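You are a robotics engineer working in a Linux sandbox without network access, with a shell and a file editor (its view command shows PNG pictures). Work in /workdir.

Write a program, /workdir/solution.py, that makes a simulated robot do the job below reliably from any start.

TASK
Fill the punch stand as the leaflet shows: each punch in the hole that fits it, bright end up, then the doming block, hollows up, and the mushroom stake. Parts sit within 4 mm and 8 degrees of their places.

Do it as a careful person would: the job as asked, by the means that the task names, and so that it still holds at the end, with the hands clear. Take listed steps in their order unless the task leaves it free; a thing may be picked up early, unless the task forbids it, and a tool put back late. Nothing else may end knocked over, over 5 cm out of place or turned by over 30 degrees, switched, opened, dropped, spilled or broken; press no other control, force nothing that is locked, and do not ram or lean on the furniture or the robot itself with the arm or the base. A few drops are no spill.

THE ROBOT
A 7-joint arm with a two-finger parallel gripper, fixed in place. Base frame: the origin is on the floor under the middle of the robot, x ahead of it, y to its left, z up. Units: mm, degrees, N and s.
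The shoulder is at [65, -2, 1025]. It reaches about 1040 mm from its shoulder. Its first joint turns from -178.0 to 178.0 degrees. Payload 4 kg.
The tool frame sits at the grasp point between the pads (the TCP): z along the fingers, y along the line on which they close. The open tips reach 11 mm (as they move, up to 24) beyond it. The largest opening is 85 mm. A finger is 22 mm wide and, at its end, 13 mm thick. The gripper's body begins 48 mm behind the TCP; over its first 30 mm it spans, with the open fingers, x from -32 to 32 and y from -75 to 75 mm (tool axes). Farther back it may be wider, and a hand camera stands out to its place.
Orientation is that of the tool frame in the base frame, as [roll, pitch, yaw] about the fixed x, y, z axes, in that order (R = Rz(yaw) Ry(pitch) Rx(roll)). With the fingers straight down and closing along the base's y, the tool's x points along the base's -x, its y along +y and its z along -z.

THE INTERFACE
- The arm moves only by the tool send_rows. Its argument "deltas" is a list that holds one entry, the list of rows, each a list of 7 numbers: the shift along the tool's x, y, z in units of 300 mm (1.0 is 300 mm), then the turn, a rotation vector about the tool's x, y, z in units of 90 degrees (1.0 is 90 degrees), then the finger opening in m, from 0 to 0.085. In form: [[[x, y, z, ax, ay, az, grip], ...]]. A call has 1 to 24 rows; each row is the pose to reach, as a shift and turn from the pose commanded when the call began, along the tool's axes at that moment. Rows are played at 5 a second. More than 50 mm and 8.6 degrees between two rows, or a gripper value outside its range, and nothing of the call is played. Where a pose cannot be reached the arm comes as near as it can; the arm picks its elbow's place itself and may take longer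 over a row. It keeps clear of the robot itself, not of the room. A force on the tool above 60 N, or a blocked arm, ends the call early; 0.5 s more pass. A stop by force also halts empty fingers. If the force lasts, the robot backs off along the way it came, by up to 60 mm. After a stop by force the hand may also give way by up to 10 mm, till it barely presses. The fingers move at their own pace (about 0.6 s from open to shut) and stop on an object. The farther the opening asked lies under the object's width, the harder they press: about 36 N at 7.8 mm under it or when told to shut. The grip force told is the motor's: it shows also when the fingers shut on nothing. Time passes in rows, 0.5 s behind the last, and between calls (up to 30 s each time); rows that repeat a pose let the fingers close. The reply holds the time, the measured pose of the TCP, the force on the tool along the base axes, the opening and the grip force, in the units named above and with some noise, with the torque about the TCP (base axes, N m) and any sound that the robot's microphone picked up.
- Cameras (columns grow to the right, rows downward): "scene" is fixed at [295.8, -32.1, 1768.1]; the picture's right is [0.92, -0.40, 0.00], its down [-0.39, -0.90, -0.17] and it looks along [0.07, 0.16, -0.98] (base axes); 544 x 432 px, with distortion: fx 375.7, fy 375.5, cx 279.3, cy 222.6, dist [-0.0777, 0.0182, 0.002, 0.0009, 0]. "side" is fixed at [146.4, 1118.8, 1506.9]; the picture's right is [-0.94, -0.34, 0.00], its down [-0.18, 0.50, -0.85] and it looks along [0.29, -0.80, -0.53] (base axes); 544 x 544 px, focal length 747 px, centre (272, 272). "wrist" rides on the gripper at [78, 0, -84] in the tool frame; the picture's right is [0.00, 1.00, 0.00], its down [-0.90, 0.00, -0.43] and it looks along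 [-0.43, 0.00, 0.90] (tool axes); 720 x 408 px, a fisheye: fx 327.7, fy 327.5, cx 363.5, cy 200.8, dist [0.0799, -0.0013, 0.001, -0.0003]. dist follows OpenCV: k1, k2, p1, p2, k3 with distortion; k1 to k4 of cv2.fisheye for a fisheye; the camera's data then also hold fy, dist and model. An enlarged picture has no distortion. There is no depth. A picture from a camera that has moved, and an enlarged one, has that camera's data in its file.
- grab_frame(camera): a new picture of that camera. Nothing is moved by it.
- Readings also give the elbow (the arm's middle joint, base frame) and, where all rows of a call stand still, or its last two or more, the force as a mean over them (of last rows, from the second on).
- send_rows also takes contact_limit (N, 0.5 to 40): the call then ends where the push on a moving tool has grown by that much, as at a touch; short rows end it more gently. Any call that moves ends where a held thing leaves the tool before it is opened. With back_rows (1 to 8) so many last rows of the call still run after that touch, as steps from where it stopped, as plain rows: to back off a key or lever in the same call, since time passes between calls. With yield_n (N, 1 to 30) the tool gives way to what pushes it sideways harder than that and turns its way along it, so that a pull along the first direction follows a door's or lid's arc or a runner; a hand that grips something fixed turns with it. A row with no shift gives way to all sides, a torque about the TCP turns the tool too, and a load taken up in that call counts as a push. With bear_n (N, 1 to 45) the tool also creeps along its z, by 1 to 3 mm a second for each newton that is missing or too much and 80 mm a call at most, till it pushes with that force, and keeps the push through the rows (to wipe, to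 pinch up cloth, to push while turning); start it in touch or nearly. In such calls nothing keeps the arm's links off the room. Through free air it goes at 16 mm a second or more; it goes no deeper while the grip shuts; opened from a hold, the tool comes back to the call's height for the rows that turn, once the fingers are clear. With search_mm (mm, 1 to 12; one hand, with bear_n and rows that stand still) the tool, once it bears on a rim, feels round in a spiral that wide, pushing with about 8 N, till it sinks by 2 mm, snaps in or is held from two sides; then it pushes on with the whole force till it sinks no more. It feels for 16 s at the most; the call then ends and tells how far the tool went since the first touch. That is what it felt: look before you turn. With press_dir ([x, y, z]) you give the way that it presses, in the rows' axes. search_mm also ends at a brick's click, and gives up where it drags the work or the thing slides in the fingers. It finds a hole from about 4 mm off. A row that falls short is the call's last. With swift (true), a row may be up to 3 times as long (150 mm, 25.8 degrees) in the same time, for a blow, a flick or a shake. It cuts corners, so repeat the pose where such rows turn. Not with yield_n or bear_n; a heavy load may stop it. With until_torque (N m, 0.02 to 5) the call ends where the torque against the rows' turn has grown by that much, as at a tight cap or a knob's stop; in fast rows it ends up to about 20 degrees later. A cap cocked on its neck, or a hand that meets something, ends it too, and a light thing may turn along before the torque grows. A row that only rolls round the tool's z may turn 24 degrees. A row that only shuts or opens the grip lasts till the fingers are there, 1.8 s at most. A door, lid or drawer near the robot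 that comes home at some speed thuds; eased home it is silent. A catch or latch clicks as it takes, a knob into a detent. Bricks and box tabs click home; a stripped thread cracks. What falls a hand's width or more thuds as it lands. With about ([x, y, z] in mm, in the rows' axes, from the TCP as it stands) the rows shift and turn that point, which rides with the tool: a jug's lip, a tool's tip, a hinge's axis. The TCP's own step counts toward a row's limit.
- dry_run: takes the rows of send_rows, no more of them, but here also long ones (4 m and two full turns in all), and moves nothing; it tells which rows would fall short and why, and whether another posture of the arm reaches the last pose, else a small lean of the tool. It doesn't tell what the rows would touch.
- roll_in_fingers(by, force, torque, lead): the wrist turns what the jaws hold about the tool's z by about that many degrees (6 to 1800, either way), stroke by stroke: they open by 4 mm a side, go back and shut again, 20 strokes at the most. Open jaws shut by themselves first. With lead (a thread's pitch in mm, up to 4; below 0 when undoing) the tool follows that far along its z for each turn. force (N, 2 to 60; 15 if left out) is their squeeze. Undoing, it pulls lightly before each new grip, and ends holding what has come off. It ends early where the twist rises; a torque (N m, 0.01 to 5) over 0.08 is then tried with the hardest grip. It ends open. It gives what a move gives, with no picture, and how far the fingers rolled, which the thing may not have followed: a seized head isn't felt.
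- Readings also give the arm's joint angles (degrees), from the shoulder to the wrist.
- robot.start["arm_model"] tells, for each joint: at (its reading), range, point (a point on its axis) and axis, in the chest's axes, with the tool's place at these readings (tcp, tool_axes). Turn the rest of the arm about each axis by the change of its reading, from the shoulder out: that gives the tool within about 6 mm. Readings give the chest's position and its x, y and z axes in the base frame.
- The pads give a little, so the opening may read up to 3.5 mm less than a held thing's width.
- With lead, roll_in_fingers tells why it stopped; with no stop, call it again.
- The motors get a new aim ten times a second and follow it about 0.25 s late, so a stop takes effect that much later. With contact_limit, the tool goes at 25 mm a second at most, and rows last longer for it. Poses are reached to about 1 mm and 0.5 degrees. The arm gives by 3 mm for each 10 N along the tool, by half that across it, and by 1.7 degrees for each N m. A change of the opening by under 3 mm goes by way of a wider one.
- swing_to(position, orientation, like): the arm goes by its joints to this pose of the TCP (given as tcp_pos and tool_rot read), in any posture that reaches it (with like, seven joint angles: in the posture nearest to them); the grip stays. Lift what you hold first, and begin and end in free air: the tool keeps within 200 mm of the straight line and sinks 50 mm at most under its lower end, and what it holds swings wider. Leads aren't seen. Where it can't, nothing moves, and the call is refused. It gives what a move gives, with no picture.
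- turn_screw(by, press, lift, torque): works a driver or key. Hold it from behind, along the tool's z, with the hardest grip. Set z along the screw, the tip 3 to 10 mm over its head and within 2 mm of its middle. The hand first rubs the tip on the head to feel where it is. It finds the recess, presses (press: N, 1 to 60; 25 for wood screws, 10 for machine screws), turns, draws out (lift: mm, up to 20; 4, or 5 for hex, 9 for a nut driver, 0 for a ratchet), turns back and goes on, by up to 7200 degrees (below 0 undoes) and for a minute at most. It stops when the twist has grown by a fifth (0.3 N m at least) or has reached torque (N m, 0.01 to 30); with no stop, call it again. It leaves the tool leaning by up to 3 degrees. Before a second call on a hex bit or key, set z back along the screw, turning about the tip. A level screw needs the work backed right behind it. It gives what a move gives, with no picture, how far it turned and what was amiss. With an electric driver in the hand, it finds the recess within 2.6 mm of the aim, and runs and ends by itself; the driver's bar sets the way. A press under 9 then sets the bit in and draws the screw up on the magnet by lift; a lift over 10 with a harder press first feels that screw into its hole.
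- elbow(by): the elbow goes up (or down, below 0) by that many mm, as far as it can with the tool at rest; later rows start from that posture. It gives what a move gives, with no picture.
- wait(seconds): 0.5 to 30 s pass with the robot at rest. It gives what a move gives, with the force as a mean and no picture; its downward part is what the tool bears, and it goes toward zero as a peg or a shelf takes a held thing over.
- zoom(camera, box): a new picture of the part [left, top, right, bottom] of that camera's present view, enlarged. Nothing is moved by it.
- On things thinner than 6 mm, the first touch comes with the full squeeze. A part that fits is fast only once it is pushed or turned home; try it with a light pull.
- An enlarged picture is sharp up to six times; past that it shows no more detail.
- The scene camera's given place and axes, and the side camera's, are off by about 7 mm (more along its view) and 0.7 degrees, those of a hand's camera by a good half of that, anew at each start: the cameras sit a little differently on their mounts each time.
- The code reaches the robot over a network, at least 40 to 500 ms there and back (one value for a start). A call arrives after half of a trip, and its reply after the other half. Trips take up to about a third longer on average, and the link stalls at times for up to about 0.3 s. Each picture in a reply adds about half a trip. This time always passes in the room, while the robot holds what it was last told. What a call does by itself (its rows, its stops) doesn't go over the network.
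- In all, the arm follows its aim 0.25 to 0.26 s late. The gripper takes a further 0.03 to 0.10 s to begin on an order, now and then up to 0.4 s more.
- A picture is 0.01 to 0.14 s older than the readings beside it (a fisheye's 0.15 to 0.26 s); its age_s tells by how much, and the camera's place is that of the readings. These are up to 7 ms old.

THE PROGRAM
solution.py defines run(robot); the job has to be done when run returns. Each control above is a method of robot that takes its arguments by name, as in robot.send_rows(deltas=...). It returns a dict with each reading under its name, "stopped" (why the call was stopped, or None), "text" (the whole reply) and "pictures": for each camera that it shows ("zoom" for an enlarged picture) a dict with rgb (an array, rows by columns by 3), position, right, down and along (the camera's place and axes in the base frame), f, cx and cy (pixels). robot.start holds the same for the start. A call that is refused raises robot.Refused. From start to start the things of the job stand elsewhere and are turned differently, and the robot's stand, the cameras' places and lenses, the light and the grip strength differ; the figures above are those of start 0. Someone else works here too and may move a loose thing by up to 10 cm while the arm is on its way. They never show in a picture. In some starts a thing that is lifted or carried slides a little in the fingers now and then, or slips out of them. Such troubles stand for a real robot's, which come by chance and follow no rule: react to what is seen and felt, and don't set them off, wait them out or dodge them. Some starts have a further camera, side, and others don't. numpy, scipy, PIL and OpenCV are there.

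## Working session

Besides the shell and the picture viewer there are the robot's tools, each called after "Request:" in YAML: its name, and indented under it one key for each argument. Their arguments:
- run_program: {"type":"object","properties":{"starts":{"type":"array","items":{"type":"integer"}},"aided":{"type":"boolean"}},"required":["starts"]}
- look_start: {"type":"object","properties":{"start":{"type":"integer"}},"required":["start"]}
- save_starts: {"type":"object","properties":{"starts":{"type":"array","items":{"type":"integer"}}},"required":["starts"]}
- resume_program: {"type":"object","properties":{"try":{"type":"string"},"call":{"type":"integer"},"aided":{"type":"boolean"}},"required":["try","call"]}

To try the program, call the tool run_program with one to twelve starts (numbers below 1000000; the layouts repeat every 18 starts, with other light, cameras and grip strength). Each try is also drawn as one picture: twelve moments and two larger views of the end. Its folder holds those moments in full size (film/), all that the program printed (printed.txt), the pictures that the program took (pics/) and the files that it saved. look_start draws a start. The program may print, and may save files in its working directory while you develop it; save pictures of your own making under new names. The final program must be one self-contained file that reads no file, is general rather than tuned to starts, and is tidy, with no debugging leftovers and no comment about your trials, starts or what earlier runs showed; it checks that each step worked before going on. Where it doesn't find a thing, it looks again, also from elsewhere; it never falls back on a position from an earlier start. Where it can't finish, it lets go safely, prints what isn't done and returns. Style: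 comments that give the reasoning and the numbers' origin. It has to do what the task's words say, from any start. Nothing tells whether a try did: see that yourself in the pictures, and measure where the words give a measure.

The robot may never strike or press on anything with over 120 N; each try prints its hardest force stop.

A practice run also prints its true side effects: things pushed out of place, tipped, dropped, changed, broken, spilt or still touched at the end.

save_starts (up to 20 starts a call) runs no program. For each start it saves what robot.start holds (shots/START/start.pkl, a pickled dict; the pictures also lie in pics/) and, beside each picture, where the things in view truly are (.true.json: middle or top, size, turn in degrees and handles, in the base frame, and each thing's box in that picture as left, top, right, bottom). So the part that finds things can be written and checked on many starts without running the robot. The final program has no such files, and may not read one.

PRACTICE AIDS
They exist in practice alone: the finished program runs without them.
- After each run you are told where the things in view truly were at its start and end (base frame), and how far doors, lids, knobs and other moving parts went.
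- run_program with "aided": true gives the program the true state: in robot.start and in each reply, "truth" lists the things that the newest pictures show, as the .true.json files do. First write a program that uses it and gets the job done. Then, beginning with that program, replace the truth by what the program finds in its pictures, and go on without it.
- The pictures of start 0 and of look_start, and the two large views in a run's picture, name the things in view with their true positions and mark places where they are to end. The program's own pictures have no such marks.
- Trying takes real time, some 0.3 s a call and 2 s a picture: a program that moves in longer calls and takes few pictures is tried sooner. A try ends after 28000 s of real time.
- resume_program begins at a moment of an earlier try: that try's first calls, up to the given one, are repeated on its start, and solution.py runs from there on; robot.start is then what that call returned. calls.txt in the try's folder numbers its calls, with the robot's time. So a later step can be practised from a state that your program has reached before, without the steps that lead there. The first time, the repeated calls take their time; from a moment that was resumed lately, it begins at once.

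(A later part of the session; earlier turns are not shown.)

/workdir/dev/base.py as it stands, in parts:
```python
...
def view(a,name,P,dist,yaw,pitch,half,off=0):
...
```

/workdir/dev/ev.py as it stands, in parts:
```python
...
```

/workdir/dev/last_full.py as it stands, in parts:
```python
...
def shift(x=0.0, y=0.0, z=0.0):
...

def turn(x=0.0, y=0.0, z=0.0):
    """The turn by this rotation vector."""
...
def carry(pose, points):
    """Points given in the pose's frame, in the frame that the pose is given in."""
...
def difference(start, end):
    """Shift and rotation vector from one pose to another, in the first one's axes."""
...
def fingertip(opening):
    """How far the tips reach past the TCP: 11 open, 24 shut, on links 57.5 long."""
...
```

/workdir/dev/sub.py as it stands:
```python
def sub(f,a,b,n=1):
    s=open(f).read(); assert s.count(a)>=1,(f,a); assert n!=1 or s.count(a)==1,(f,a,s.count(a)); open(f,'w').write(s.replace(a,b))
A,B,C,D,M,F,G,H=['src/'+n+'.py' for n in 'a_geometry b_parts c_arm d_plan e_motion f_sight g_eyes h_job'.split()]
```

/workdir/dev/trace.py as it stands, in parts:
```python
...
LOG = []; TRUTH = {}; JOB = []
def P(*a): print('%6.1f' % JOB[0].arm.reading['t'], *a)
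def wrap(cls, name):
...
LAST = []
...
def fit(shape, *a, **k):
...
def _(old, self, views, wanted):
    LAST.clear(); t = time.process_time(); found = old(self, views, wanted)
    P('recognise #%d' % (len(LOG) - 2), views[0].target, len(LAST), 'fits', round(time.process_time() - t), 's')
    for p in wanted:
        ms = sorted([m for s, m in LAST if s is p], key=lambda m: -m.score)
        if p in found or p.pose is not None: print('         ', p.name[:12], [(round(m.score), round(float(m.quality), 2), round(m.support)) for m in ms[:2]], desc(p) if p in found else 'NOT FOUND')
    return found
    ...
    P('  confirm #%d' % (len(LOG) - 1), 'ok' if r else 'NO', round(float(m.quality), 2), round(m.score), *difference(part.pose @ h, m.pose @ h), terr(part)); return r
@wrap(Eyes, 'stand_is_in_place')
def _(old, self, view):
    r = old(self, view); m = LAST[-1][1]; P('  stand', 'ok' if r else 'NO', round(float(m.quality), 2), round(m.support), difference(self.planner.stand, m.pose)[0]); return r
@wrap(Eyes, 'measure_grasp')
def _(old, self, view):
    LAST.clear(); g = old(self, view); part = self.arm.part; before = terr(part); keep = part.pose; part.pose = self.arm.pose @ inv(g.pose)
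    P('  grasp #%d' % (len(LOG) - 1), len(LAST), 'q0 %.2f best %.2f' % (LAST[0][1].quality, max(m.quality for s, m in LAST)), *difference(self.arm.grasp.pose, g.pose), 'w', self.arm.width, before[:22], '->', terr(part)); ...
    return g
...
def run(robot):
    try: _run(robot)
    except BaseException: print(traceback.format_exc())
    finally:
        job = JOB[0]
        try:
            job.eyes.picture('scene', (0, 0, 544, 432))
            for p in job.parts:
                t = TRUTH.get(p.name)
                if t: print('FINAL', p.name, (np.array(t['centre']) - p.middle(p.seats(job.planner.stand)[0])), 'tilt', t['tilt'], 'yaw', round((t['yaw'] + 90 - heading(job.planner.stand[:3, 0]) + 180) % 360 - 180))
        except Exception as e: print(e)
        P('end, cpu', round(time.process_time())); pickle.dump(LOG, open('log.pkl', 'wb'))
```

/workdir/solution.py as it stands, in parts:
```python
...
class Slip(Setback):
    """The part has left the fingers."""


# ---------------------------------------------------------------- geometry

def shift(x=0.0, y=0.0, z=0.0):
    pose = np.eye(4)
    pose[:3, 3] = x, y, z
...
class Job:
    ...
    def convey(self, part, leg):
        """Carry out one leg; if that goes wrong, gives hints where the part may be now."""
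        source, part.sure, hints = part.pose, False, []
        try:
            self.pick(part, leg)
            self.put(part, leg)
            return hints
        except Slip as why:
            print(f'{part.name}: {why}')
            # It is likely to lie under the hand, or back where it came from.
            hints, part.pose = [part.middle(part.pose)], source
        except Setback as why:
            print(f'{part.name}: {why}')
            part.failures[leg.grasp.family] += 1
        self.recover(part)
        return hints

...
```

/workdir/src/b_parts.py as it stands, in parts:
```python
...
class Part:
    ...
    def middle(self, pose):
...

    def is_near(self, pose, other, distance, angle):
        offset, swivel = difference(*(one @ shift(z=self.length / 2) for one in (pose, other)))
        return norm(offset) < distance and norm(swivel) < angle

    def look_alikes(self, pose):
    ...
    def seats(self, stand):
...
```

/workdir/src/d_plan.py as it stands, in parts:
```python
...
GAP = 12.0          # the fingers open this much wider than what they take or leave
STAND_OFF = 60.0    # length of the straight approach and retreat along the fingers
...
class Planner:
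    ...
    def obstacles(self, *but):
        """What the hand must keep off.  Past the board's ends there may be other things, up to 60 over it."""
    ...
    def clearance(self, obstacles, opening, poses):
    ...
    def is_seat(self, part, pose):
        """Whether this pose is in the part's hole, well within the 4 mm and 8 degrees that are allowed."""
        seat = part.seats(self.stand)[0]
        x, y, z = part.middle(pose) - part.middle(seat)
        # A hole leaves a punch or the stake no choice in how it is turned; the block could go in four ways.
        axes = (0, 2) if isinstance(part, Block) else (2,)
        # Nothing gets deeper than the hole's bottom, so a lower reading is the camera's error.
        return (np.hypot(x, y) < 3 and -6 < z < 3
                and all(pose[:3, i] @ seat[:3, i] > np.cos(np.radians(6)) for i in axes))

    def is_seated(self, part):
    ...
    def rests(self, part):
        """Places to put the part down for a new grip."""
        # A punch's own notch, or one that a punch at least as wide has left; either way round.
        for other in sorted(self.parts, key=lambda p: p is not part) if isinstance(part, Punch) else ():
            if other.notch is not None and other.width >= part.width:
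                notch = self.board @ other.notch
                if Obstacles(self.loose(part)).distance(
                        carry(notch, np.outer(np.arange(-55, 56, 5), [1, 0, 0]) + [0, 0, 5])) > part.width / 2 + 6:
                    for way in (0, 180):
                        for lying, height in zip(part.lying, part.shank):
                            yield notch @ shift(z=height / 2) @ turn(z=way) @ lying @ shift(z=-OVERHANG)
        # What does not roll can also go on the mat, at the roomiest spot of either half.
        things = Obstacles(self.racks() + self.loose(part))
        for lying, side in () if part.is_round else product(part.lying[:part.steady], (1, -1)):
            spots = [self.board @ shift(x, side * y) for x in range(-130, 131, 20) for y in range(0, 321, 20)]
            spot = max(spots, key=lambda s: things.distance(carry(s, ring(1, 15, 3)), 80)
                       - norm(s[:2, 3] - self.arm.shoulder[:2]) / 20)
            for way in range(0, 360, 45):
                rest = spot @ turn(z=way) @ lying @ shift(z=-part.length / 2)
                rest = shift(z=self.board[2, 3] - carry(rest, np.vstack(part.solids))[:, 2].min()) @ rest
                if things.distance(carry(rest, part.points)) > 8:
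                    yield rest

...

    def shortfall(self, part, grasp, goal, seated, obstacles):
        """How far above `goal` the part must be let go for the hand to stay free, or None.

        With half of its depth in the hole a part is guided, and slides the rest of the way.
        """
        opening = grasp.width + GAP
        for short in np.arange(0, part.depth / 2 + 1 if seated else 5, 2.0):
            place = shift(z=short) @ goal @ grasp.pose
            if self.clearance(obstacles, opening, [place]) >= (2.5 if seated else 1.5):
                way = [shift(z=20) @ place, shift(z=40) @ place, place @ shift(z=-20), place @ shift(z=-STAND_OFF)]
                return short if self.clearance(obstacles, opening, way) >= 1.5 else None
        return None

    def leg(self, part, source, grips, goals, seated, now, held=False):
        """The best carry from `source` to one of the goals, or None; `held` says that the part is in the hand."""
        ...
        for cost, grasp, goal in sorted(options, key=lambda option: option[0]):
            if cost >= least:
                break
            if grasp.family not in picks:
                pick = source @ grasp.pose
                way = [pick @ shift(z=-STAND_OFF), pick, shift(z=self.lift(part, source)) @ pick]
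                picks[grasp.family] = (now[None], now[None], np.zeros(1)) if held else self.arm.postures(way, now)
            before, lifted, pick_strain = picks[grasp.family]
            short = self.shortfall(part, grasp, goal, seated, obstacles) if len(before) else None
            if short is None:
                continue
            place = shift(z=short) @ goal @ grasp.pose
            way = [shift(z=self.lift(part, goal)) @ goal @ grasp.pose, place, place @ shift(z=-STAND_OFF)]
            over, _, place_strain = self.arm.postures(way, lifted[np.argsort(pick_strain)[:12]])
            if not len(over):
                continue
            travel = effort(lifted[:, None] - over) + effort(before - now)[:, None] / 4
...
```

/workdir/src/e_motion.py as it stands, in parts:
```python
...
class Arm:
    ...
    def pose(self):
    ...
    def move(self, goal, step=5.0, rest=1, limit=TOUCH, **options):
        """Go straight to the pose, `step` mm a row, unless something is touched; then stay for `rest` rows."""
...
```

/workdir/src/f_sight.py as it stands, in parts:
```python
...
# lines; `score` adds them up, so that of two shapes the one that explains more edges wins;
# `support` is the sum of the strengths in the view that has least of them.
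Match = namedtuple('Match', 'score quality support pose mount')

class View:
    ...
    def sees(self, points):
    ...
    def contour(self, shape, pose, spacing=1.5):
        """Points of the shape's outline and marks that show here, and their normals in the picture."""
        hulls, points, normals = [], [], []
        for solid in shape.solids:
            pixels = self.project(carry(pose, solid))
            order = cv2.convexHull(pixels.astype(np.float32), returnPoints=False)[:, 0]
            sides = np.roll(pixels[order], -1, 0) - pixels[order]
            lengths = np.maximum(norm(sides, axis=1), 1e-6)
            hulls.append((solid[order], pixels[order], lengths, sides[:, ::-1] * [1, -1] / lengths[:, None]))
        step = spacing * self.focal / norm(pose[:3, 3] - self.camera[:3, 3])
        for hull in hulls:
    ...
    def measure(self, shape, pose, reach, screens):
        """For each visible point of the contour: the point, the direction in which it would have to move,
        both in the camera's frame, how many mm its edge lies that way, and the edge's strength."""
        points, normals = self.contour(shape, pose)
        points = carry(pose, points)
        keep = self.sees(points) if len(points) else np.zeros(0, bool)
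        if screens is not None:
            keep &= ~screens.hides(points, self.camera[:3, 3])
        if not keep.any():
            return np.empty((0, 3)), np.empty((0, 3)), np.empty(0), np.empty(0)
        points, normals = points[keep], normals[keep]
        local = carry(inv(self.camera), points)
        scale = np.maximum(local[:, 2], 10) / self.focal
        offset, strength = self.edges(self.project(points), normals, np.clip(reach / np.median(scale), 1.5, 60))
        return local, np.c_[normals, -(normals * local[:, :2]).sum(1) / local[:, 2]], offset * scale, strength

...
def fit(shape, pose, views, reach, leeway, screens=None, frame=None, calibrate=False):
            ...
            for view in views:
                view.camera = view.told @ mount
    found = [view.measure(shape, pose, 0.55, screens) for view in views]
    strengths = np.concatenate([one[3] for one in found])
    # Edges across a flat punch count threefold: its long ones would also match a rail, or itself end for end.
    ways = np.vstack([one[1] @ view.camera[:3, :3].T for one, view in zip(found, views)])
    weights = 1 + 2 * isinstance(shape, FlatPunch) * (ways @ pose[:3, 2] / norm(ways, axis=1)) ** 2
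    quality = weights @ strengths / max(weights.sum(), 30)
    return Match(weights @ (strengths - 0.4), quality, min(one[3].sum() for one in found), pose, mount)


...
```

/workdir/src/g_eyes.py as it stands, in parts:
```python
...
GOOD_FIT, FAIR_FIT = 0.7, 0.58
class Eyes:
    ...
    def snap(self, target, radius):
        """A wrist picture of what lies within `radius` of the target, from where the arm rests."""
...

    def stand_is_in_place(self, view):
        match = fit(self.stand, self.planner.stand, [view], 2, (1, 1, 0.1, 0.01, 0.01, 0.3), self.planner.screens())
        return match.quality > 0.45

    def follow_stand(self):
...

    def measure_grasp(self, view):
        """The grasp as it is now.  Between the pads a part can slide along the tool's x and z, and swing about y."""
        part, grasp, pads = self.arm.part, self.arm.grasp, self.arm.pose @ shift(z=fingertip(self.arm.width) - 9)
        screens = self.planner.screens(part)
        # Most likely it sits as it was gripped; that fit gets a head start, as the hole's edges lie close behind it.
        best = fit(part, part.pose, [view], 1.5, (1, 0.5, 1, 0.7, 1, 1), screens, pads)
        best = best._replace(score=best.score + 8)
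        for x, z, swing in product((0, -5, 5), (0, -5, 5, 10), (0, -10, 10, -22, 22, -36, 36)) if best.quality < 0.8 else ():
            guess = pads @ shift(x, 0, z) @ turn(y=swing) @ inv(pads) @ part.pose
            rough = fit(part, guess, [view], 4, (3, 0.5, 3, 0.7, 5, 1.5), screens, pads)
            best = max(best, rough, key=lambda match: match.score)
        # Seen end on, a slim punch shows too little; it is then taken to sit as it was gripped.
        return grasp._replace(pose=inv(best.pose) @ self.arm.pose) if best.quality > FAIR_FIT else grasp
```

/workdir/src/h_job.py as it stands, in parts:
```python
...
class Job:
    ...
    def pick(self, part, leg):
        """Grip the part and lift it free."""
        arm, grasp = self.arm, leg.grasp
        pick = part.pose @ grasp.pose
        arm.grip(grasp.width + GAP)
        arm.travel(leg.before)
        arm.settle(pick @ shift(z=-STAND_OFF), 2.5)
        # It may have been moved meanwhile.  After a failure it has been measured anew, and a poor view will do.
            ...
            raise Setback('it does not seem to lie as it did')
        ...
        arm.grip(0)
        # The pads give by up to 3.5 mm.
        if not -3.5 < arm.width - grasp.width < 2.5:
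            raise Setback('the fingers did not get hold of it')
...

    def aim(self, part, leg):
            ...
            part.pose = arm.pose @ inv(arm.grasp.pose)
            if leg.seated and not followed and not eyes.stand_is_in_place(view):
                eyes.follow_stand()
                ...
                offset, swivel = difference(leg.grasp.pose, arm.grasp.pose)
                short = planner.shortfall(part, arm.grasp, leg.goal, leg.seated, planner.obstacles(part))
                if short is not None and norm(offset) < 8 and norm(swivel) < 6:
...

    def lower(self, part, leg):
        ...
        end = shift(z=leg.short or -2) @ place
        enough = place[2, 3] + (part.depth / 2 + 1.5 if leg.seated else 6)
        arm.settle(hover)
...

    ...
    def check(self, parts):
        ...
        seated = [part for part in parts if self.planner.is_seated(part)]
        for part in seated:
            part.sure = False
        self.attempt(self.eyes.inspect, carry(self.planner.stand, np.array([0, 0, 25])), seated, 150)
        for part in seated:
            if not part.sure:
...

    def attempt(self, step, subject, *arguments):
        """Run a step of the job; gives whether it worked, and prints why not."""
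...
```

```bash
cd /workdir && grep -h ' grasp #' runs/010_*/printed.txt | cut -c1-170 | awk '{ $1=""; print }' | head -90
```

```text
 grasp #16 1 q0 0.89 best 0.89 [ 0.5 -0.9 0.6] [-0.1 -0. -0.1] w 9.7 err [ 0.1 -0.2 0.3] t -> err [-1. -0.5 -0.1] tilt 0 yaw -119.0
 grasp #19 1 q0 0.89 best 0.89 [ 0.3 -0.2 -0.4] [-0. -0.6 -0.1] w 12.9 err [ 0.2 -0.6 0.2] t -> err [ 0.5 -0.4 -0.1] tilt 0 yaw -21.0
 grasp #22 1 q0 0.84 best 0.84 [ 0.2 -0.3 0.5] [-0.1 0.5 0. ] w 15.4 err [-0.2 -0. 0.1] t -> err [0. 0.3 0.5] tilt 90 yaw 90.0
 grasp #26 1 q0 0.90 best 0.90 [ 0.7 -0.6 -0.1] [-0. -0.4 -0.2] w 15.6 err [-0.2 -0.2 0.1] t -> err [ 0.5 -0.3 -0.4] tilt 1 yaw 22.0
 grasp #29 1 q0 0.87 best 0.87 [ 0.6 -0.5 0.2] [-0. -0. -0.1] w 19.6 err [-0.7 -0.9 0.5] t -> err [-0.4 -1.4 0. ] tilt 0 yaw -41.0
 grasp #32 1 q0 0.89 best 0.89 [ 0.6 -0.6 0.7] [-0.1 0.4 -0.6] w 9.0 err [ 0.9 -0.2 -0. ] t -> err [ 0. -0.8 -0.5] tilt 0 yaw -89.0
 grasp #35 85 q0 0.79 best 0.84 [ 2.6 -0.2 -1.8] [-0.1 8.4 -1. ] w 12.9 err [ 0.2 -0.4 -0.1] t -> err [ 0.2 -0.5 -5.3] tilt 0 yaw -90.0
 grasp #39 1 q0 0.86 best 0.86 [-0. -0.2 0.1] [-0.1 0.1 -0. ] w 15.8 err [ 0.2 -0.3 -0.1] t -> err [ 0.2 -0.1 0. ] tilt 90 yaw 90.0
 grasp #43 85 q0 0.66 best 0.72 [-0.1 0. 0. ] [ 0. 0. -0.1] w 16.1 err [-0.3 -0.2 -0.4] t -> err [-0.3 -0.2 -0.4] tilt 0 yaw -90.0
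 grasp #46 1 q0 0.88 best 0.88 [-0.1 -0.5 0.3] [-0.1 0.5 0.5] w 22.2 err [-0.3 0.1 0.2] t -> err [0.3 0.3 0.5] tilt 90 yaw 46.0
 grasp #50 85 q0 0.77 best 0.89 [ 2.1 -0.2 0.6] [ 0.2 -1.7 0. ] w 22.3 err [ 1. -0.3 -1.7] t -> err [ 2. 0. -0.7] tilt 1 yaw -89.0
 grasp #55 1 q0 0.86 best 0.86 [ 0.6 -0.5 -0.3] [-0.1 -0.5 -0. ] w 50.0 err [0.4 0.7 0.5] tilt -> err [-0.1 0.2 0.3] tilt 1 yaw -89.0
 grasp #58 1 q0 0.88 best 0.88 [ 0.9 -0.3 -1. ] [-1. -0.6 0.1] w 41.8 err [ 0.1 -0.4 -0.5] t -> err [-0.3 -0. -1.6] tilt 1 yaw -90.0
 grasp #63 85 q0 0.76 best 0.76 [ 0.3 -0.4 0.4] [ 0.2 -0.5 -0.3] w 6.8 err [-0.3 -0.1 -0.6] t -> err [-0.7 -0.5 -0.5] tilt 90 yaw -18.0
 grasp #69 1 q0 0.91 best 0.91 [ 0.4 -0.5 0.1] [-0.1 -0.1 0. ] w 6.7 err [-0.6 0.6 0.3] t -> err [-0.1 0.3 0.5] tilt 0 yaw -90.0
 grasp #16 1 q0 0.89 best 0.89 [ 0.1 -0.1 0.1] [-0. 0. -0.] w 9.6 err [-0.1 -0.7 -0.5] t -> err [-0.3 -0.5 -0.6] tilt 0 yaw -139.0
 grasp #19 1 q0 0.87 best 0.87 [ 0.4 -0.1 0.2] [-0. 0.1 -0. ] w 12.8 err [0.2 0.2 0.4] tilt -> err [ 0.2 -0.1 0.1] tilt 0 yaw -22.0
 grasp #22 1 q0 0.85 best 0.85 [-0.5 -0.2 0.1] [-0. 0.6 -0. ] w 15.2 err [-0.3 0.1 -0.4] t -> err [-0.7 0.3 -0.3] tilt 90 yaw 90.0
 grasp #26 1 q0 0.87 best 0.87 [ 0.6 -0.3 -0.2] [-0.1 -0.3 -0.2] w 15.9 err [-0.2 0.8 -0.6] t -> err [ 0.1 0.7 -1.1] tilt 1 yaw 0.0
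 grasp #29 1 q0 0.90 best 0.90 [ 0.2 -0.2 0.3] [-0. 0.1 0. ] w 19.7 err [ 0.2 -0.2 0.2] t -> err [ 0.2 -0.6 0.1] tilt 0 yaw -41.0
 grasp #32 1 q0 0.89 best 0.89 [ 0.8 -0.1 0.5] [-0.1 -0.2 -0.2] w 9.2 err [ 1.3 -0.1 0.8] t -> err [ 0.4 -0.2 0.5] tilt 1 yaw -89.0
 grasp #35 1 q0 0.96 best 0.96 [ 0.7 -0.2 -0. ] [ 0.1 -0.5 0.2] w 12.9 err [ 0. -0.3 -0. ] t -> err [-0.3 -0.5 -0.5] tilt 0 yaw -90.0
 grasp #38 1 q0 0.82 best 0.82 [-0.1 -0.4 -0.1] [-0.1 0.2 -0.1] w 15.9 err [ 0.1 -0. -0.6] t -> err [ 0. 0.3 -0.7] tilt 90 yaw 90.0
 grasp #42 1 q0 0.93 best 0.93 [ 0.7 -0. 0.3] [-0.1 -0.2 -0.2] w 16.0 err [ 1.1 -0.5 0.1] t -> err [ 0.5 -0.5 -0.2] tilt 0 yaw -90.0
 grasp #45 85 q0 0.79 best 0.89 [ 1. -0.2 -1.7] [-0.1 0.7 -0.1] w 22.2 err [-0.1 0.1 0.4] t -> err [ 1.1 0.3 -1.3] tilt 90 yaw 90.0
 grasp #49 1 q0 0.85 best 0.85 [-0.1 0. -0.3] [ 0. 0.1 -0.1] w 21.8 err [ 1.6 -0.2 0.4] t -> err [ 1.8 -0.2 0.2] tilt 1 yaw -91.0
 grasp #54 1 q0 0.93 best 0.93 [-1.1 -0. -0.1] [ 0.1 0.7 -0.2] w 50.1 err [1.5 0.3 0.2] tilt -> err [ 0.7 0.4 -0.2] tilt 1 yaw -90.0
 grasp #58 1 q0 0.83 best 0.83 [-0.1 -0.3 -0.9] [-0.1 0.1 0.1] w 50.0 err [-0. 0.6 0.6] t -> err [-0.1 0.9 -0.3] tilt 0 yaw -90.0
 grasp #61 1 q0 0.94 best 0.94 [ 0.8 -0. -0.7] [ 0.5 -0.6 -0.1] w 41.6 err [ 0.3 0.2 -1. ] t -> err [-0.1 -0.2 -1.7] tilt 1 yaw -90.0
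 grasp #16 1 q0 0.89 best 0.89 [-0.2 -0.1 -0. ] [-0.1 0. -0.7] w 9.7 err [-0.4 0.9 -0.8] t -> err [-0.5 0.8 -0.7] tilt 1 yaw -139.0
 grasp #19 1 q0 0.92 best 0.92 [ 0.4 -0.1 0.3] [-0. 0. -0.1] w 12.8 err [-0.2 -0.1 -0. ] t -> err [-0.3 -0.6 -0.3] tilt 0 yaw -41.0
 grasp #22 1 q0 0.92 best 0.92 [-0.3 -0.2 -0.2] [-0. 0.5 -0.2] w 15.5 err [-0.5 -0.3 -0.6] t -> err [-0.2 0. -0.5] tilt 0 yaw 1.0
 grasp #25 1 q0 0.89 best 0.89 [ 0.5 -0.1 0.8] [0. 0.2 0.1] w 19.9 err [0.6 0.2 0.2] tilt -> err [ 0.3 -0.7 -0. ] tilt 0 yaw -41.0
 grasp #28 85 q0 0.26 best 0.49 [0. 0. 0.] [ 0. 0. -0.] w 8.6 err [ 0.1 -0.4 0.5] t -> err [ 0.1 -0.4 0.5] tilt 0 yaw -90.0
 grasp #31 1 q0 0.93 best 0.93 [-0.2 -0.2 -0.4] [-0. 0.2 -0.2] w 12.8 err [ 0.1 -0.1 0. ] t -> err [ 0. 0.1 -0.3] tilt 90 yaw 90.0
 grasp #35 1 q0 0.91 best 0.91 [-0.1 -0.4 -0.1] [-0.1 -0.2 0. ] w 12.6 err [-0.6 0.2 0.2] t -> err [-0.6 0.6 0.1] tilt 0 yaw -90.0
 grasp #38 1 q0 0.82 best 0.82 [ 1.4 -0.3 0.3] [-0.1 -0.5 -0.2] w 15.8 err [-0.2 -0.2 -0.7] t -> err [ 1. 0.1 -0.4] tilt 90 yaw 90.0
 grasp #42 85 q0 0.25 best 0.65 [ 0. -0. 0.] [-0. 0. -0.] w 17.2 err [-0. -0.2 0.2] t -> err [-0. -0.2 0.2] tilt 0 yaw -68.0
 grasp #45 85 q0 0.79 best 0.89 [ 0.6 -0.2 -1.4] [-0. 0.6 -0.2] w 22.0 err [0.6 0.4 0.4] tilt -> err [ 1.3 0.7 -1. ] tilt 90 yaw 90.0
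 grasp #49 1 q0 0.81 best 0.81 [-0.2 0. 0.3] [-0.1 -0.4 0.1] w 21.9 err [ 0.6 -0.4 -0.4] t -> err [ 0.3 -0.5 -0.3] tilt 1 yaw -89.0
 grasp #54 1 q0 0.82 best 0.82 [ 0. -0.1 -0.3] [-0.1 0.3 -0.1] w 50.1 err [-0.5 -0.2 0. ] t -> err [-0.4 -0.1 -0.3] tilt 1 yaw -90.0
 grasp #57 1 q0 0.93 best 0.93 [ 1. -0.2 -0.9] [-0. -0.7 0.1] w 41.8 err [ 0.3 -0.1 -0.7] t -> err [ 0.4 -0.6 -1.6] tilt 0 yaw -90.0
 grasp #16 1 q0 0.93 best 0.93 [ 0.5 -0. 0.3] [-0.1 -0.1 -0.4] w 9.7 err [ 0.4 -0.2 0.4] t -> err [-0. 0. 0.] tilt 0 yaw -113.0
 grasp #19 1 q0 0.94 best 0.94 [ 1. -0.4 -0.1] [-0. -0.7 -0.2] w 12.8 err [ 0. -0.2 0.3] t -> err [ 0.5 -0.4 -0.5] tilt 1 yaw 3.0
 grasp #22 1 q0 0.91 best 0.91 [0.9 0.2 0.4] [ 0. 0.4 -0. ] w 15.2 err [-1. -1. -0.3] t -> err [-0.3 -0.5 0.1] tilt 90 yaw 135.0
 grasp #26 1 q0 0.92 best 0.92 [ 0.3 -0.6 0.1] [-0. -0.3 0. ] w 15.6 err [ 0.5 0.3 -0.9] t -> err [ 0.9 -0.2 -1.1] tilt 0 yaw -14.0
 grasp #29 1 q0 0.90 best 0.90 [ 0.6 -0.6 0.9] [-0. 0.1 -0.1] w 19.5 err [-0.6 0.8 -0.1] t -> err [-0.1 -0.3 -0.4] tilt 0 yaw -18.0
 grasp #32 85 q0 0.65 best 0.69 [ 0.6 -0.1 0.4] [-0. 0. -0.1] w 8.7 err [ 0.4 0.6 -0.3] t -> err [-0.1 0. -0.5] tilt 0 yaw -45.0
 grasp #35 1 q0 0.94 best 0.94 [ 0.7 0.1 -0.1] [ 0. 0.2 -0.1] w 13.0 err [-0.3 -0.8 0.6] t -> err [ 0.3 -0.4 0.5] tilt 90 yaw 135.0
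 grasp #39 85 q0 0.56 best 0.80 [0. 0. 0.] [-0. 0. -0.] w 12.7 err [-0.2 0.4 -0.1] t -> err [-0.2 0.4 -0.1] tilt 1 yaw -45.0
 grasp #42 85 q0 0.68 best 0.91 [ 3. 0.3 -1.7] [-0.1 1.6 -0.1] w 16.0 err [-0.5 -0.5 -0.8] t -> err [ 2. 1.7 -2.4] tilt 90 yaw 135.0
 grasp #46 85 q0 0.74 best 0.83 [ 0.8 -0. 0.7] [-0. 0.6 0. ] w 15.8 err [ 0.5 0.1 -0.2] t -> err [-0.4 -0.7 -0.3] tilt 0 yaw -44.0
 grasp #49 85 q0 0.76 best 0.84 [ 3.9 -0.3 2. ] [-0.3 4.1 -0.7] w 21.8 err [ 0. -0. 0.2] t -> err [-2.2 -2.6 -3.6] tilt 0 yaw -43.0
 grasp #54 85 q0 0.77 best 0.78 [ 0.1 0.1 -0.4] [ 0.2 -0.1 0.1] w 49.8 err [ 0.2 0.2 -0. ] t -> err [ 0.2 0.1 -0.4] tilt 1 yaw 45.0
 grasp #61 1 q0 0.86 best 0.86 [-0.2 -0.7 -0.1] [-0.4 0.1 -0. ] w 50.3 err [ 0.2 -0.5 -0.8] t -> err [ 0.7 -0.8 -0.9] tilt 0 yaw -45.0
 grasp #64 1 q0 0.82 best 0.82 [0. 0.2 0.6] [-0.1 0.4 -0.1] w 41.4 err [-0.3 -0.3 -0.7] t -> err [-0.1 -0.5 -0.1] tilt 1 yaw -45.0
 grasp #16 1 q0 0.93 best 0.93 [ 0.7 -0.6 0.5] [-0.1 -0.3 -0.2] w 9.7 err [-0.1 -0.1 0.2] t -> err [-1. -0.2 -0.2] tilt 0 yaw -119.0
 grasp #19 1 q0 0.82 best 0.82 [-0.5 -0.6 -0.3] [ 0. 0.1 -0.3] w 12.8 err [0.3 0.5 0.9] tilt -> err [-0.2 0.3 0.4] tilt 0 yaw 19.0
 grasp #16 1 q0 0.93 best 0.93 [-0.7 0.3 -0.1] [0.1 0.6 0.8] w 9.5 err [0.2 1.4 0.6] tilt -> err [0.5 1.1 1.1] tilt 1 yaw -164.0
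 grasp #19 1 q0 0.89 best 0.89 [-0.1 0.6 -0.2] [ 0. -0.1 0.1] w 12.7 err [-0.4 0. -0.2] t -> err [-0.6 0.6 -0.2] tilt 0 yaw -67.0
 grasp #22 1 q0 0.90 best 0.90 [-0.8 0.4 0.8] [0.1 0.6 0. ] w 15.5 err [ 0. -0.6 -0.9] t -> err [-0.7 -0.3 -0.3] tilt 90 yaw 45.0
 grasp #26 1 q0 0.83 best 0.83 [ 1.4 0.5 -0. ] [-0. -1. 0.] w 15.6 err [ 0. -0. 3.1] t -> err [-0.7 -0.2 2.1] tilt 1 yaw -22.0
 grasp #29 1 q0 0.91 best 0.91 [0.1 0.7 0.2] [ 0.1 -0.1 -0.1] w 19.5 err [-0.7 -0.2 0.7] t -> err [-1.1 0.4 0.7] tilt 0 yaw -86.0
 grasp #32 85 q0 0.42 best 0.93 [ 3.6 0.5 -0.1] [0.2 7.6 0.9] w 9.0 err [ 0.9 -0.9 2. ] t -> err [-0.2 0.8 -3.5] tilt 0 yaw -135.0
 grasp #36 85 q0 0.79 best 0.91 [-0. 0.2 0.7] [0.2 9.6 1.3] w 12.9 err [-1.6 1.7 -0.6] t -> err [-2.1 2.5 -2.6] tilt 1 yaw -135.0
 grasp #46 85 q0 0.48 best 0.92 [ 9.5 0.3 -3.3] [-0.2 -4.7 0.1] w 16.1 err [-4. 4.5 2.2] t -> err [ 0.9 -0.9 -1.3] tilt 85 yaw 45.0
 grasp #47 1 q0 0.91 best 0.91 [-0.3 0.2 0.4] [-0.1 -0.2 0.1] w 16.1 err [ 1.4 -1.5 -0.9] t -> err [ 0.9 -1.4 -0.5] tilt 89 yaw 45.0
 grasp #51 85 q0 0.56 best 0.61 [ 0. -0. 0.] [-0. -0. 0.] w 16.0 err [-0.4 0.4 0.3] t -> err [-0.4 0.4 0.3] tilt 0 yaw -134.0
 grasp #54 1 q0 0.82 best 0.82 [0.4 0.2 0.2] [-0.1 -0.3 0.1] w 22.2 err [ 0.4 -0.4 0. ] t -> err [ 0.4 -0.8 0.2] tilt 90 yaw 45.0
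 grasp #58 1 q0 0.84 best 0.84 [-0.1 0. 0. ] [0. 0. 0.] w 22.1 err [ 0.1 -0.5 0.2] t -> err [ 0.2 -0.5 0.3] tilt 1 yaw -135.0
 grasp #63 1 q0 0.87 best 0.87 [-0.1 0.4 -0.4] [ 0. -0.3 0.6] w 49.8 err [-0.7 -0.2 -0.3] t -> err [-0.3 -0.1 -0.6] tilt 0 yaw -135.0
 grasp #66 85 q0 0.77 best 0.95 [ 2.9 0.4 -4.4] [ 1. 0.2 -1.2] w 41.5 err [ 1.1 -0.6 1.4] t -> err [-1.3 1.3 -3. ] tilt 2 yaw -139.0
```

```bash
cd /workdir && ls runs | tr '\n' ' '; echo; python3 - <<'E'
import glob,re
for f in sorted(glob.glob('runs/*/printed.txt')):
    for l in open(f):
        if ' grasp ' in l and 'err' in l:
            m=re.search(r'err \[([^\]]*)\]',l)
            try: v=[float(x) for x in m.group(1).split()]
            except: continue
            t=re.findall(r'tilt (\d+) yaw',l); t=int(t[-1]) if t else 0
            if max(map(abs,v))>1.9 or 2<t<88: print(f.split('/')[1],l.strip()[:175])
E
```

```text
002_start11 003_start11 004_start11 006_start0 006_start8 007_start0 008_start18 008_start22 009_start22 010_start37 010_start38 010_start41 010_start46 010_start49 010_start50 
008_start18 327.0   grasp #22 1 q0 0.89 best 0.89 [ 2.6 -0.6 -1.5] [-0.   1.9 -0.2] w 15.6 err [ 0.1 -0.8  2.6] t -> err [ 0.9 -0.2 -0.7] tilt 1 yaw 1.0
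010_start50 396.6   grasp #26 1 q0 0.83 best 0.83 [ 1.4  0.5 -0. ] [-0. -1.  0.] w 15.6 err [ 0.  -0.   3.1] t -> err [-0.7 -0.2  2.1] tilt 1 yaw -22.0
010_start50 498.7   grasp #32 85 q0 0.42 best 0.93 [ 3.6  0.5 -0.1] [0.2 7.6 0.9] w 9.0 err [ 0.9 -0.9  2. ] t -> err [-0.2  0.8 -3.5] tilt 0 yaw -135.0
010_start50 748.2   grasp #46 85 q0 0.48 best 0.92 [ 9.5  0.3 -3.3] [-0.2 -4.7  0.1] w 16.1 err [-4.   4.5  2.2] t -> err [ 0.9 -0.9 -1.3] tilt 85 yaw 45.0
```

```bash
cd /workdir && cp -r src bak/src_1325 && python3 - <<'E'
exec(open('dev/sub.py').read())
# 1 empty contour
sub(F,"hulls, points, normals = [], [], []","hulls, points, normals = [], [np.empty((0, 3))], [np.empty((0, 2))]")
sub(F,"""        points = carry(pose, points)
        keep = self.sees(points) if len(points) else np.zeros(0, bool)
        if screens is not None:
""","""        points = carry(pose, points)
        keep = self.sees(points) if len(points) else np.zeros(0, bool)
        if screens is not None and keep.any():
""")
sub(F,"""# `support` is the sum of the strengths in the view that has least of them.
Match = namedtuple('Match', 'score quality support pose mount')""","""# `support` is the sum of the strengths in the view that has least of them; `count` is the number of points in sight.
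Match = namedtuple('Match', 'score quality support count pose mount')""")
sub(F,"min(one[3].sum() for one in found), pose, mount)","min(one[3].sum() for one in found), len(strengths), pose, mount)")
sub(G,"""    def stand_is_in_place(self, view):
        match = fit(self.stand, self.planner.stand, [view], 2, (1, 1, 0.1, 0.01, 0.01, 0.3), self.planner.screens())
        return match.quality > 0.45
""","""    def stand_has_moved(self, view):
        \"\"\"Whether enough of the stand should show in this view, but its edges are not there.\"\"\"
        match = fit(self.stand, self.planner.stand, [view], 2, (1, 1, 0.1, 0.01, 0.01, 0.3), self.planner.screens())
        return match.count >= 30 and match.quality < 0.45
""")
# 2 two views of the held part
s=open(G).read(); i=s.index("    def measure_grasp")
s=s[:i]+'''    def measure_grasp(self, view):
        """The grasp as it is now.  Between the pads a part can slide along the tool's x and z, and swing about y."""
        arm, part, tool, expected = self.arm, self.arm.part, self.arm.pose, self.arm.part.pose
        pads, screens = tool @ shift(z=fingertip(arm.width) - 9), self.planner.screens(part)
        best = fit(part, expected, [view], 1.5, (1, 0.5, 1, 0.7, 1, 1), screens, pads)
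        if best.quality < 0.8:
            # The hole's edges lie close behind the part, and may pass for its own.  In a second picture
            # from higher up the background has moved, while the part has stayed the same.
            arm.move(shift(z=18) @ tool)
            views = [view, self.snap(part.middle(part.pose), view.radius)]
            views[1].camera = tool @ inv(arm.pose) @ views[1].camera
            fits = [fit(part, expected, views, 1.5, (1, 0.5, 1, 0.7, 1, 1), screens, pads)]
            fits += [fit(part, pads @ shift(x, 0, z) @ turn(y=swing) @ inv(pads) @ expected, views, 4,
                         (3, 0.5, 3, 0.7, 5, 1.5), screens, pads)
                     for x, z, swing in product((0, -5, 5), (0, -5, 5, 10), (0, -10, 10, -22, 22, -36, 36))]
            # Most likely it sits much as it was gripped: each mm and degree away from that has to be earned.
            best = max(fits, key=lambda m: m.score - min(30, 3 * sum(map(norm, part.departure(expected, m.pose)))))
        # Seen end on, a slim punch shows too little; it is then taken to sit as it was gripped.
        return arm.grasp._replace(pose=inv(best.pose) @ tool) if best.quality > FAIR_FIT else arm.grasp
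'''
open(G,'w').write(s)
sub(B,"""    def is_near(self, pose, other, distance, angle):
        offset, swivel = difference(*(one @ shift(z=self.length / 2) for one in (pose, other)))
        return norm(offset) < distance and norm(swivel) < angle
""","""    def departure(self, pose, other):
        \"\"\"By how many mm and degrees two poses differ, at the part's middle.\"\"\"
        return norm(difference(*(one @ shift(z=self.length / 2) for one in (pose, other))), axis=1)

    def is_near(self, pose, other, distance, angle):
        return (self.departure(pose, other) < (distance, angle)).all()
""")
sub(G,"3 * sum(map(norm, part.departure(expected, m.pose)))","3 * part.departure(expected, m.pose).sum()")
sub(H,"not followed and not eyes.stand_is_in_place(view)","not followed and eyes.stand_has_moved(view)")
# 3 hysteresis
sub(D,'''    def shortfall(self, part, grasp, goal, seated, obstacles):
        """How far above `goal` the part must be let go for the hand to stay free, or None.

        With half of its depth in the hole a part is guided, and slides the rest of the way.
        """
        opening = grasp.width + GAP
        for short in np.arange(0, part.depth / 2 + 1 if seated else 5, 2.0):
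            place = shift(z=short) @ goal @ grasp.pose
            if self.clearance(obstacles, opening, [place]) >= (2.5 if seated else 1.5):
                way = [shift(z=20) @ place, shift(z=40) @ place, place @ shift(z=-20), place @ shift(z=-STAND_OFF)]
                return short if self.clearance(obstacles, opening, way) >= 1.5 else None
        return None
''','''    def shortfall(self, part, grasp, goal, seated, obstacles, held):
        """How far above `goal` the part must be let go for the hand to stay free, or None.

        With half of its depth in the hole a part is guided, and slides the rest of the way.
        A plan keeps 1.5 to spare, which may be used up once the part is `held` and measured.
        """
        opening = grasp.width + GAP
        for spare in (1.5, 0) if held else (1.5,):
            for short in np.arange(0, (part.depth / 2 + 3 if seated else 8) - 2 * spare, 2.0):
                place = shift(z=short) @ goal @ grasp.pose
                if self.clearance(obstacles, opening, [place]) >= spare + seated:
                    way = [shift(z=20) @ place, shift(z=40) @ place, place @ shift(z=-20), place @ shift(z=-STAND_OFF)]
                    if self.clearance(obstacles, opening, way) >= spare:
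                        return short
                    break
        return None
''')
sub(D,"self.shortfall(part, grasp, goal, seated, obstacles) if","self.shortfall(part, grasp, goal, seated, obstacles, held) if")
sub(H,"leg.seated, planner.obstacles(part))","leg.seated, planner.obstacles(part), True)")
sub(H,"enough = place[2, 3] + (part.depth / 2 + 1.5 if leg.seated else 6)","enough = place[2, 3] + max(part.depth / 2 if leg.seated else 4.5, leg.short) + 1.5")
# 4 seat test
sub(D,'''        """Whether this pose is in the part's hole, well within the 4 mm and 8 degrees that are allowed."""
        seat = part.seats(self.stand)[0]
        x, y, z = part.middle(pose) - part.middle(seat)
        # A hole leaves a punch or the stake no choice in how it is turned; the block could go in four ways.
        axes = (0, 2) if isinstance(part, Block) else (2,)
        # Nothing gets deeper than the hole's bottom, so a lower reading is the camera's error.
        return (np.hypot(x, y) < 3 and -6 < z < 3
                and all(pose[:3, i] @ seat[:3, i] > np.cos(np.radians(6)) for i in axes))
''','''        """Whether this pose is in the part's hole, within the 4 mm and 8 degrees that are allowed."""
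        seat = part.seats(self.stand)[0]
        x, y, z = part.middle(pose) - part.middle(seat)
        # A deep hole holds a punch or the stake upright and aligned, so a lean is the camera's error, as is a
        # reading below the hole's bottom.  The block could stick aslant in its recess, or go in four ways.
        axes, lean = ((0, 2), 5) if isinstance(part, Block) else ((2,), 10)
        return (np.hypot(x, y) < 3.5 and -6 < z < 3
                and all(pose[:3, i] @ seat[:3, i] > np.cos(np.radians(lean)) for i in axes))
''')
sub(H,"""        for part in seated:
            if not part.sure:
                self.attempt(self.eyes.find, part)
""","""        # Where this overview leaves a doubt, a closer look decides.
        for part in seated:
            if not self.planner.is_seated(part):
                self.attempt(self.eyes.find, part)
""")
# 5 notches
sub(D,"""        # A punch's own notch, or one that a punch at least as wide has left; either way round.
""","""        # A punch's own notch, or one that a punch at least as wide has left; either way round.
        # A flat punch would tip over in the notch of a round one.
""")
sub(D,"if other.notch is not None and other.width >= part.width:","if other.notch is not None and other.width >= part.width and (part.is_round or not other.is_round):")
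sub(H,"""        # The pads give by up to 3.5 mm.
        if not -3.5 < arm.width - grasp.width < 2.5:""","""        # The pads give by up to 3.5 mm; a part that reads wider than it is has been caught across its corners.
        if not -3.5 < arm.width - grasp.width < 1:""")
T='dev/trace.py'
sub(T,"def P(*a): print('%6.1f' % JOB[0].arm.reading['t'], *a)","""OUT = open('trace.txt', 'w'); _print = print
def print(*a): _print(*a); _print(*a, file=OUT, flush=True)
def P(*a): _print('%6.1f' % JOB[0].arm.reading['t'], *a, file=OUT, flush=True)
def Q(*a): _print(*a, file=OUT, flush=True)""")
sub(T,"if p in found or p.pose is not None: print(","if p in found or p.pose is not None: Q(")
sub(T,"if t: print('FINAL'","if t: Q('FINAL'")
sub(T,"@wrap(Eyes, 'stand_is_in_place')","@wrap(Eyes, 'stand_has_moved')")
sub(T,"P('  stand', 'ok' if r else 'NO', round(float(m.quality), 2), round(m.support),","P('  stand', 'NO' if r else 'ok', round(float(m.quality), 2), m.count,")
sub(T,"""LAST.clear(); g = old(self, view); part = self.arm.part;""","""LAST.clear(); n = len(LOG) - 1; g = old(self, view); part = self.arm.part;""")
sub(T,"P('  grasp #%d' % (len(LOG) - 1), len(LAST), 'q0 %.2f best %.2f' % (LAST[0][1].quality, max(m.quality for s, m in LAST))","P('  grasp #%d' % n, len(LAST), 'q0 %.2f q1 %.2f best %.2f' % (LAST[0][1].quality, LAST[:2][-1][1].quality, max(m.quality for s, m in LAST))")
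sub('dev/ev.py',"printed.txt","trace.txt")
E
grep -n "shortfall\|Match(" dev/*.py | head; cat dev/k2.py
```

```text
dev/k3.py:19:            sh=P.shortfall(p,g.pose,g.width+GAP,goal,True,ob)
dev/k4.py:15:    print(g.family,c,g.pose[:3,3],P.clearance(ob,g.width+GAP,[p.pose@g.pose]),P.clearance(ob,g.width+GAP,[rest@g.pose]),P.shortfall(p,g.pose,g.width+GAP,rest,False,ob))
dev/last_full.py:641:    def shortfall(self, part, grasp, goal, seated, obstacles):
dev/last_full.py:671:            short = self.shortfall(part, grasp, goal, seated, obstacles) if len(before) else None
dev/last_full.py:952:    return Match((strengths - 0.4).sum(), quality, min(one.sum() for one in found), pose, mount)
dev/last_full.py:1266:                short = planner.shortfall(part, arm.grasp, leg.goal, leg.seated, planner.obstacles(but=part))
import pickle,time,sys
for f in 'a_geometry b_parts c_arm d_plan'.split(): exec(open(f'src/{f}.py').read())
exec(open('dev/truth.py').read())
np.set_printoptions(precision=0,suppress=True,linewidth=170)
for i in map(int,sys.argv[1:]):
    st=pickle.load(open(f'shots/{i}/start.pkl','rb')); K=Kinematics(st); d=truth_of(i)
    parts=parts_in_order(); P=Planner(K,parts); P.stand=true_stand(d); P.board=P.stand@shift(25,0,-45)
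    for p in parts:
        p.pose=true_pose(p,d[p.name]); p.notch=notch_of(p,P.board)
    now=np.array(st['joint angles']); print('== start',i,P.stand[:2,3])
    for p in parts:
        for k in range(3):
            t=time.time()
            try: leg=P.plan(p,now); seated=leg.seated
            except Setback as e: print('  ',p.name,'FAIL'); p.pose=p.seats(P.stand)[0]; break
            T=leg.goal@leg.grasp.pose
            print('  ',p.name[:6],'seat' if seated else 'REST',leg.grasp.family,(inv(turn(z=leg.grasp.family[0]))@leg.grasp.pose@shift(z=fingertip(leg.grasp.width)))[[0,2],3],round(leg.grasp.cost,1),'sh',leg.short,'az',round(heading(P.stand[:3,:3].T@T[:3,2])),leg.before,leg.over,round(time.time()-t,1))
            p.pose=leg.goal; now=leg.over
            if seated: break
```

```bash
cd /workdir && export OMP_NUM_THREADS=1 OPENBLAS_NUM_THREADS=1 && python3 - <<'E'
exec(open('dev/sub.py').read())
sub(A,'''    """The part has left the fingers."""

''','''    """The part has left the fingers."""


# What can end a step early; numpy and OpenCV raise their errors on pictures with nothing usable in them.
MISHAPS = (Setback, ValueError, cv2.error)

''')
sub(H,"""        except Setback as why:
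            print(f'{part.name}: {why}')
            part.failures""","""        except MISHAPS as why:
            print(f'{part.name}: {why}')
            part.failures""")
sub(H,"""        except Setback as why:
            print(f'{subject.name}""","""        except MISHAPS as why:
            print(f'{subject.name}""")
sub(H,"""    except Setback as why:
        print(f'Stopped""","""    except MISHAPS as why:
        print(f'Stopped""")
E
(python3 dev/k2.py 0 1 2 3 4 5 7 > /tmp/k2a.txt 2>&1 &  python3 dev/k2.py 8 10 11 13 14 16 17 > /tmp/k2b.txt 2>&1; wait); cat /tmp/k2a.txt /tmp/k2b.txt | grep '==\|REST\|FAIL\|Error' | cut -c1-50 | awk '/==/{printf "\n%s: ",$3; next}{printf "%s-%s ",$1,$2}'; cat src/*.py dev/trace.py > solution.py
```

```text
0: wide-l wide-l slim-p slim-p slim-p broad-REST 
1: medium-REST slim-p broad-REST 
2: medium-REST slim-p broad-REST doming-REST 
3: wide-l slim-p slim-p slim-p broad-REST 
4: small-REST medium-REST big-do broad-REST doming-REST 
5: wide-l wide-l slim-p slim-p slim-p broad-REST 
7: medium-REST wide-l wide-l slim-p broad-REST doming-REST 
8: medium-REST slim-p broad-REST doming-REST 
10: medium-REST wide-l slim-p doming-REST 
11: medium-REST broad-REST 
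13: big-do slim-p slim-p slim-p broad-REST 
14: medium-REST slim-p broad-REST 
16: wide-l slim-p broad-REST doming-REST 
17: wide-l slim-p slim-p slim-p broad-REST 
```

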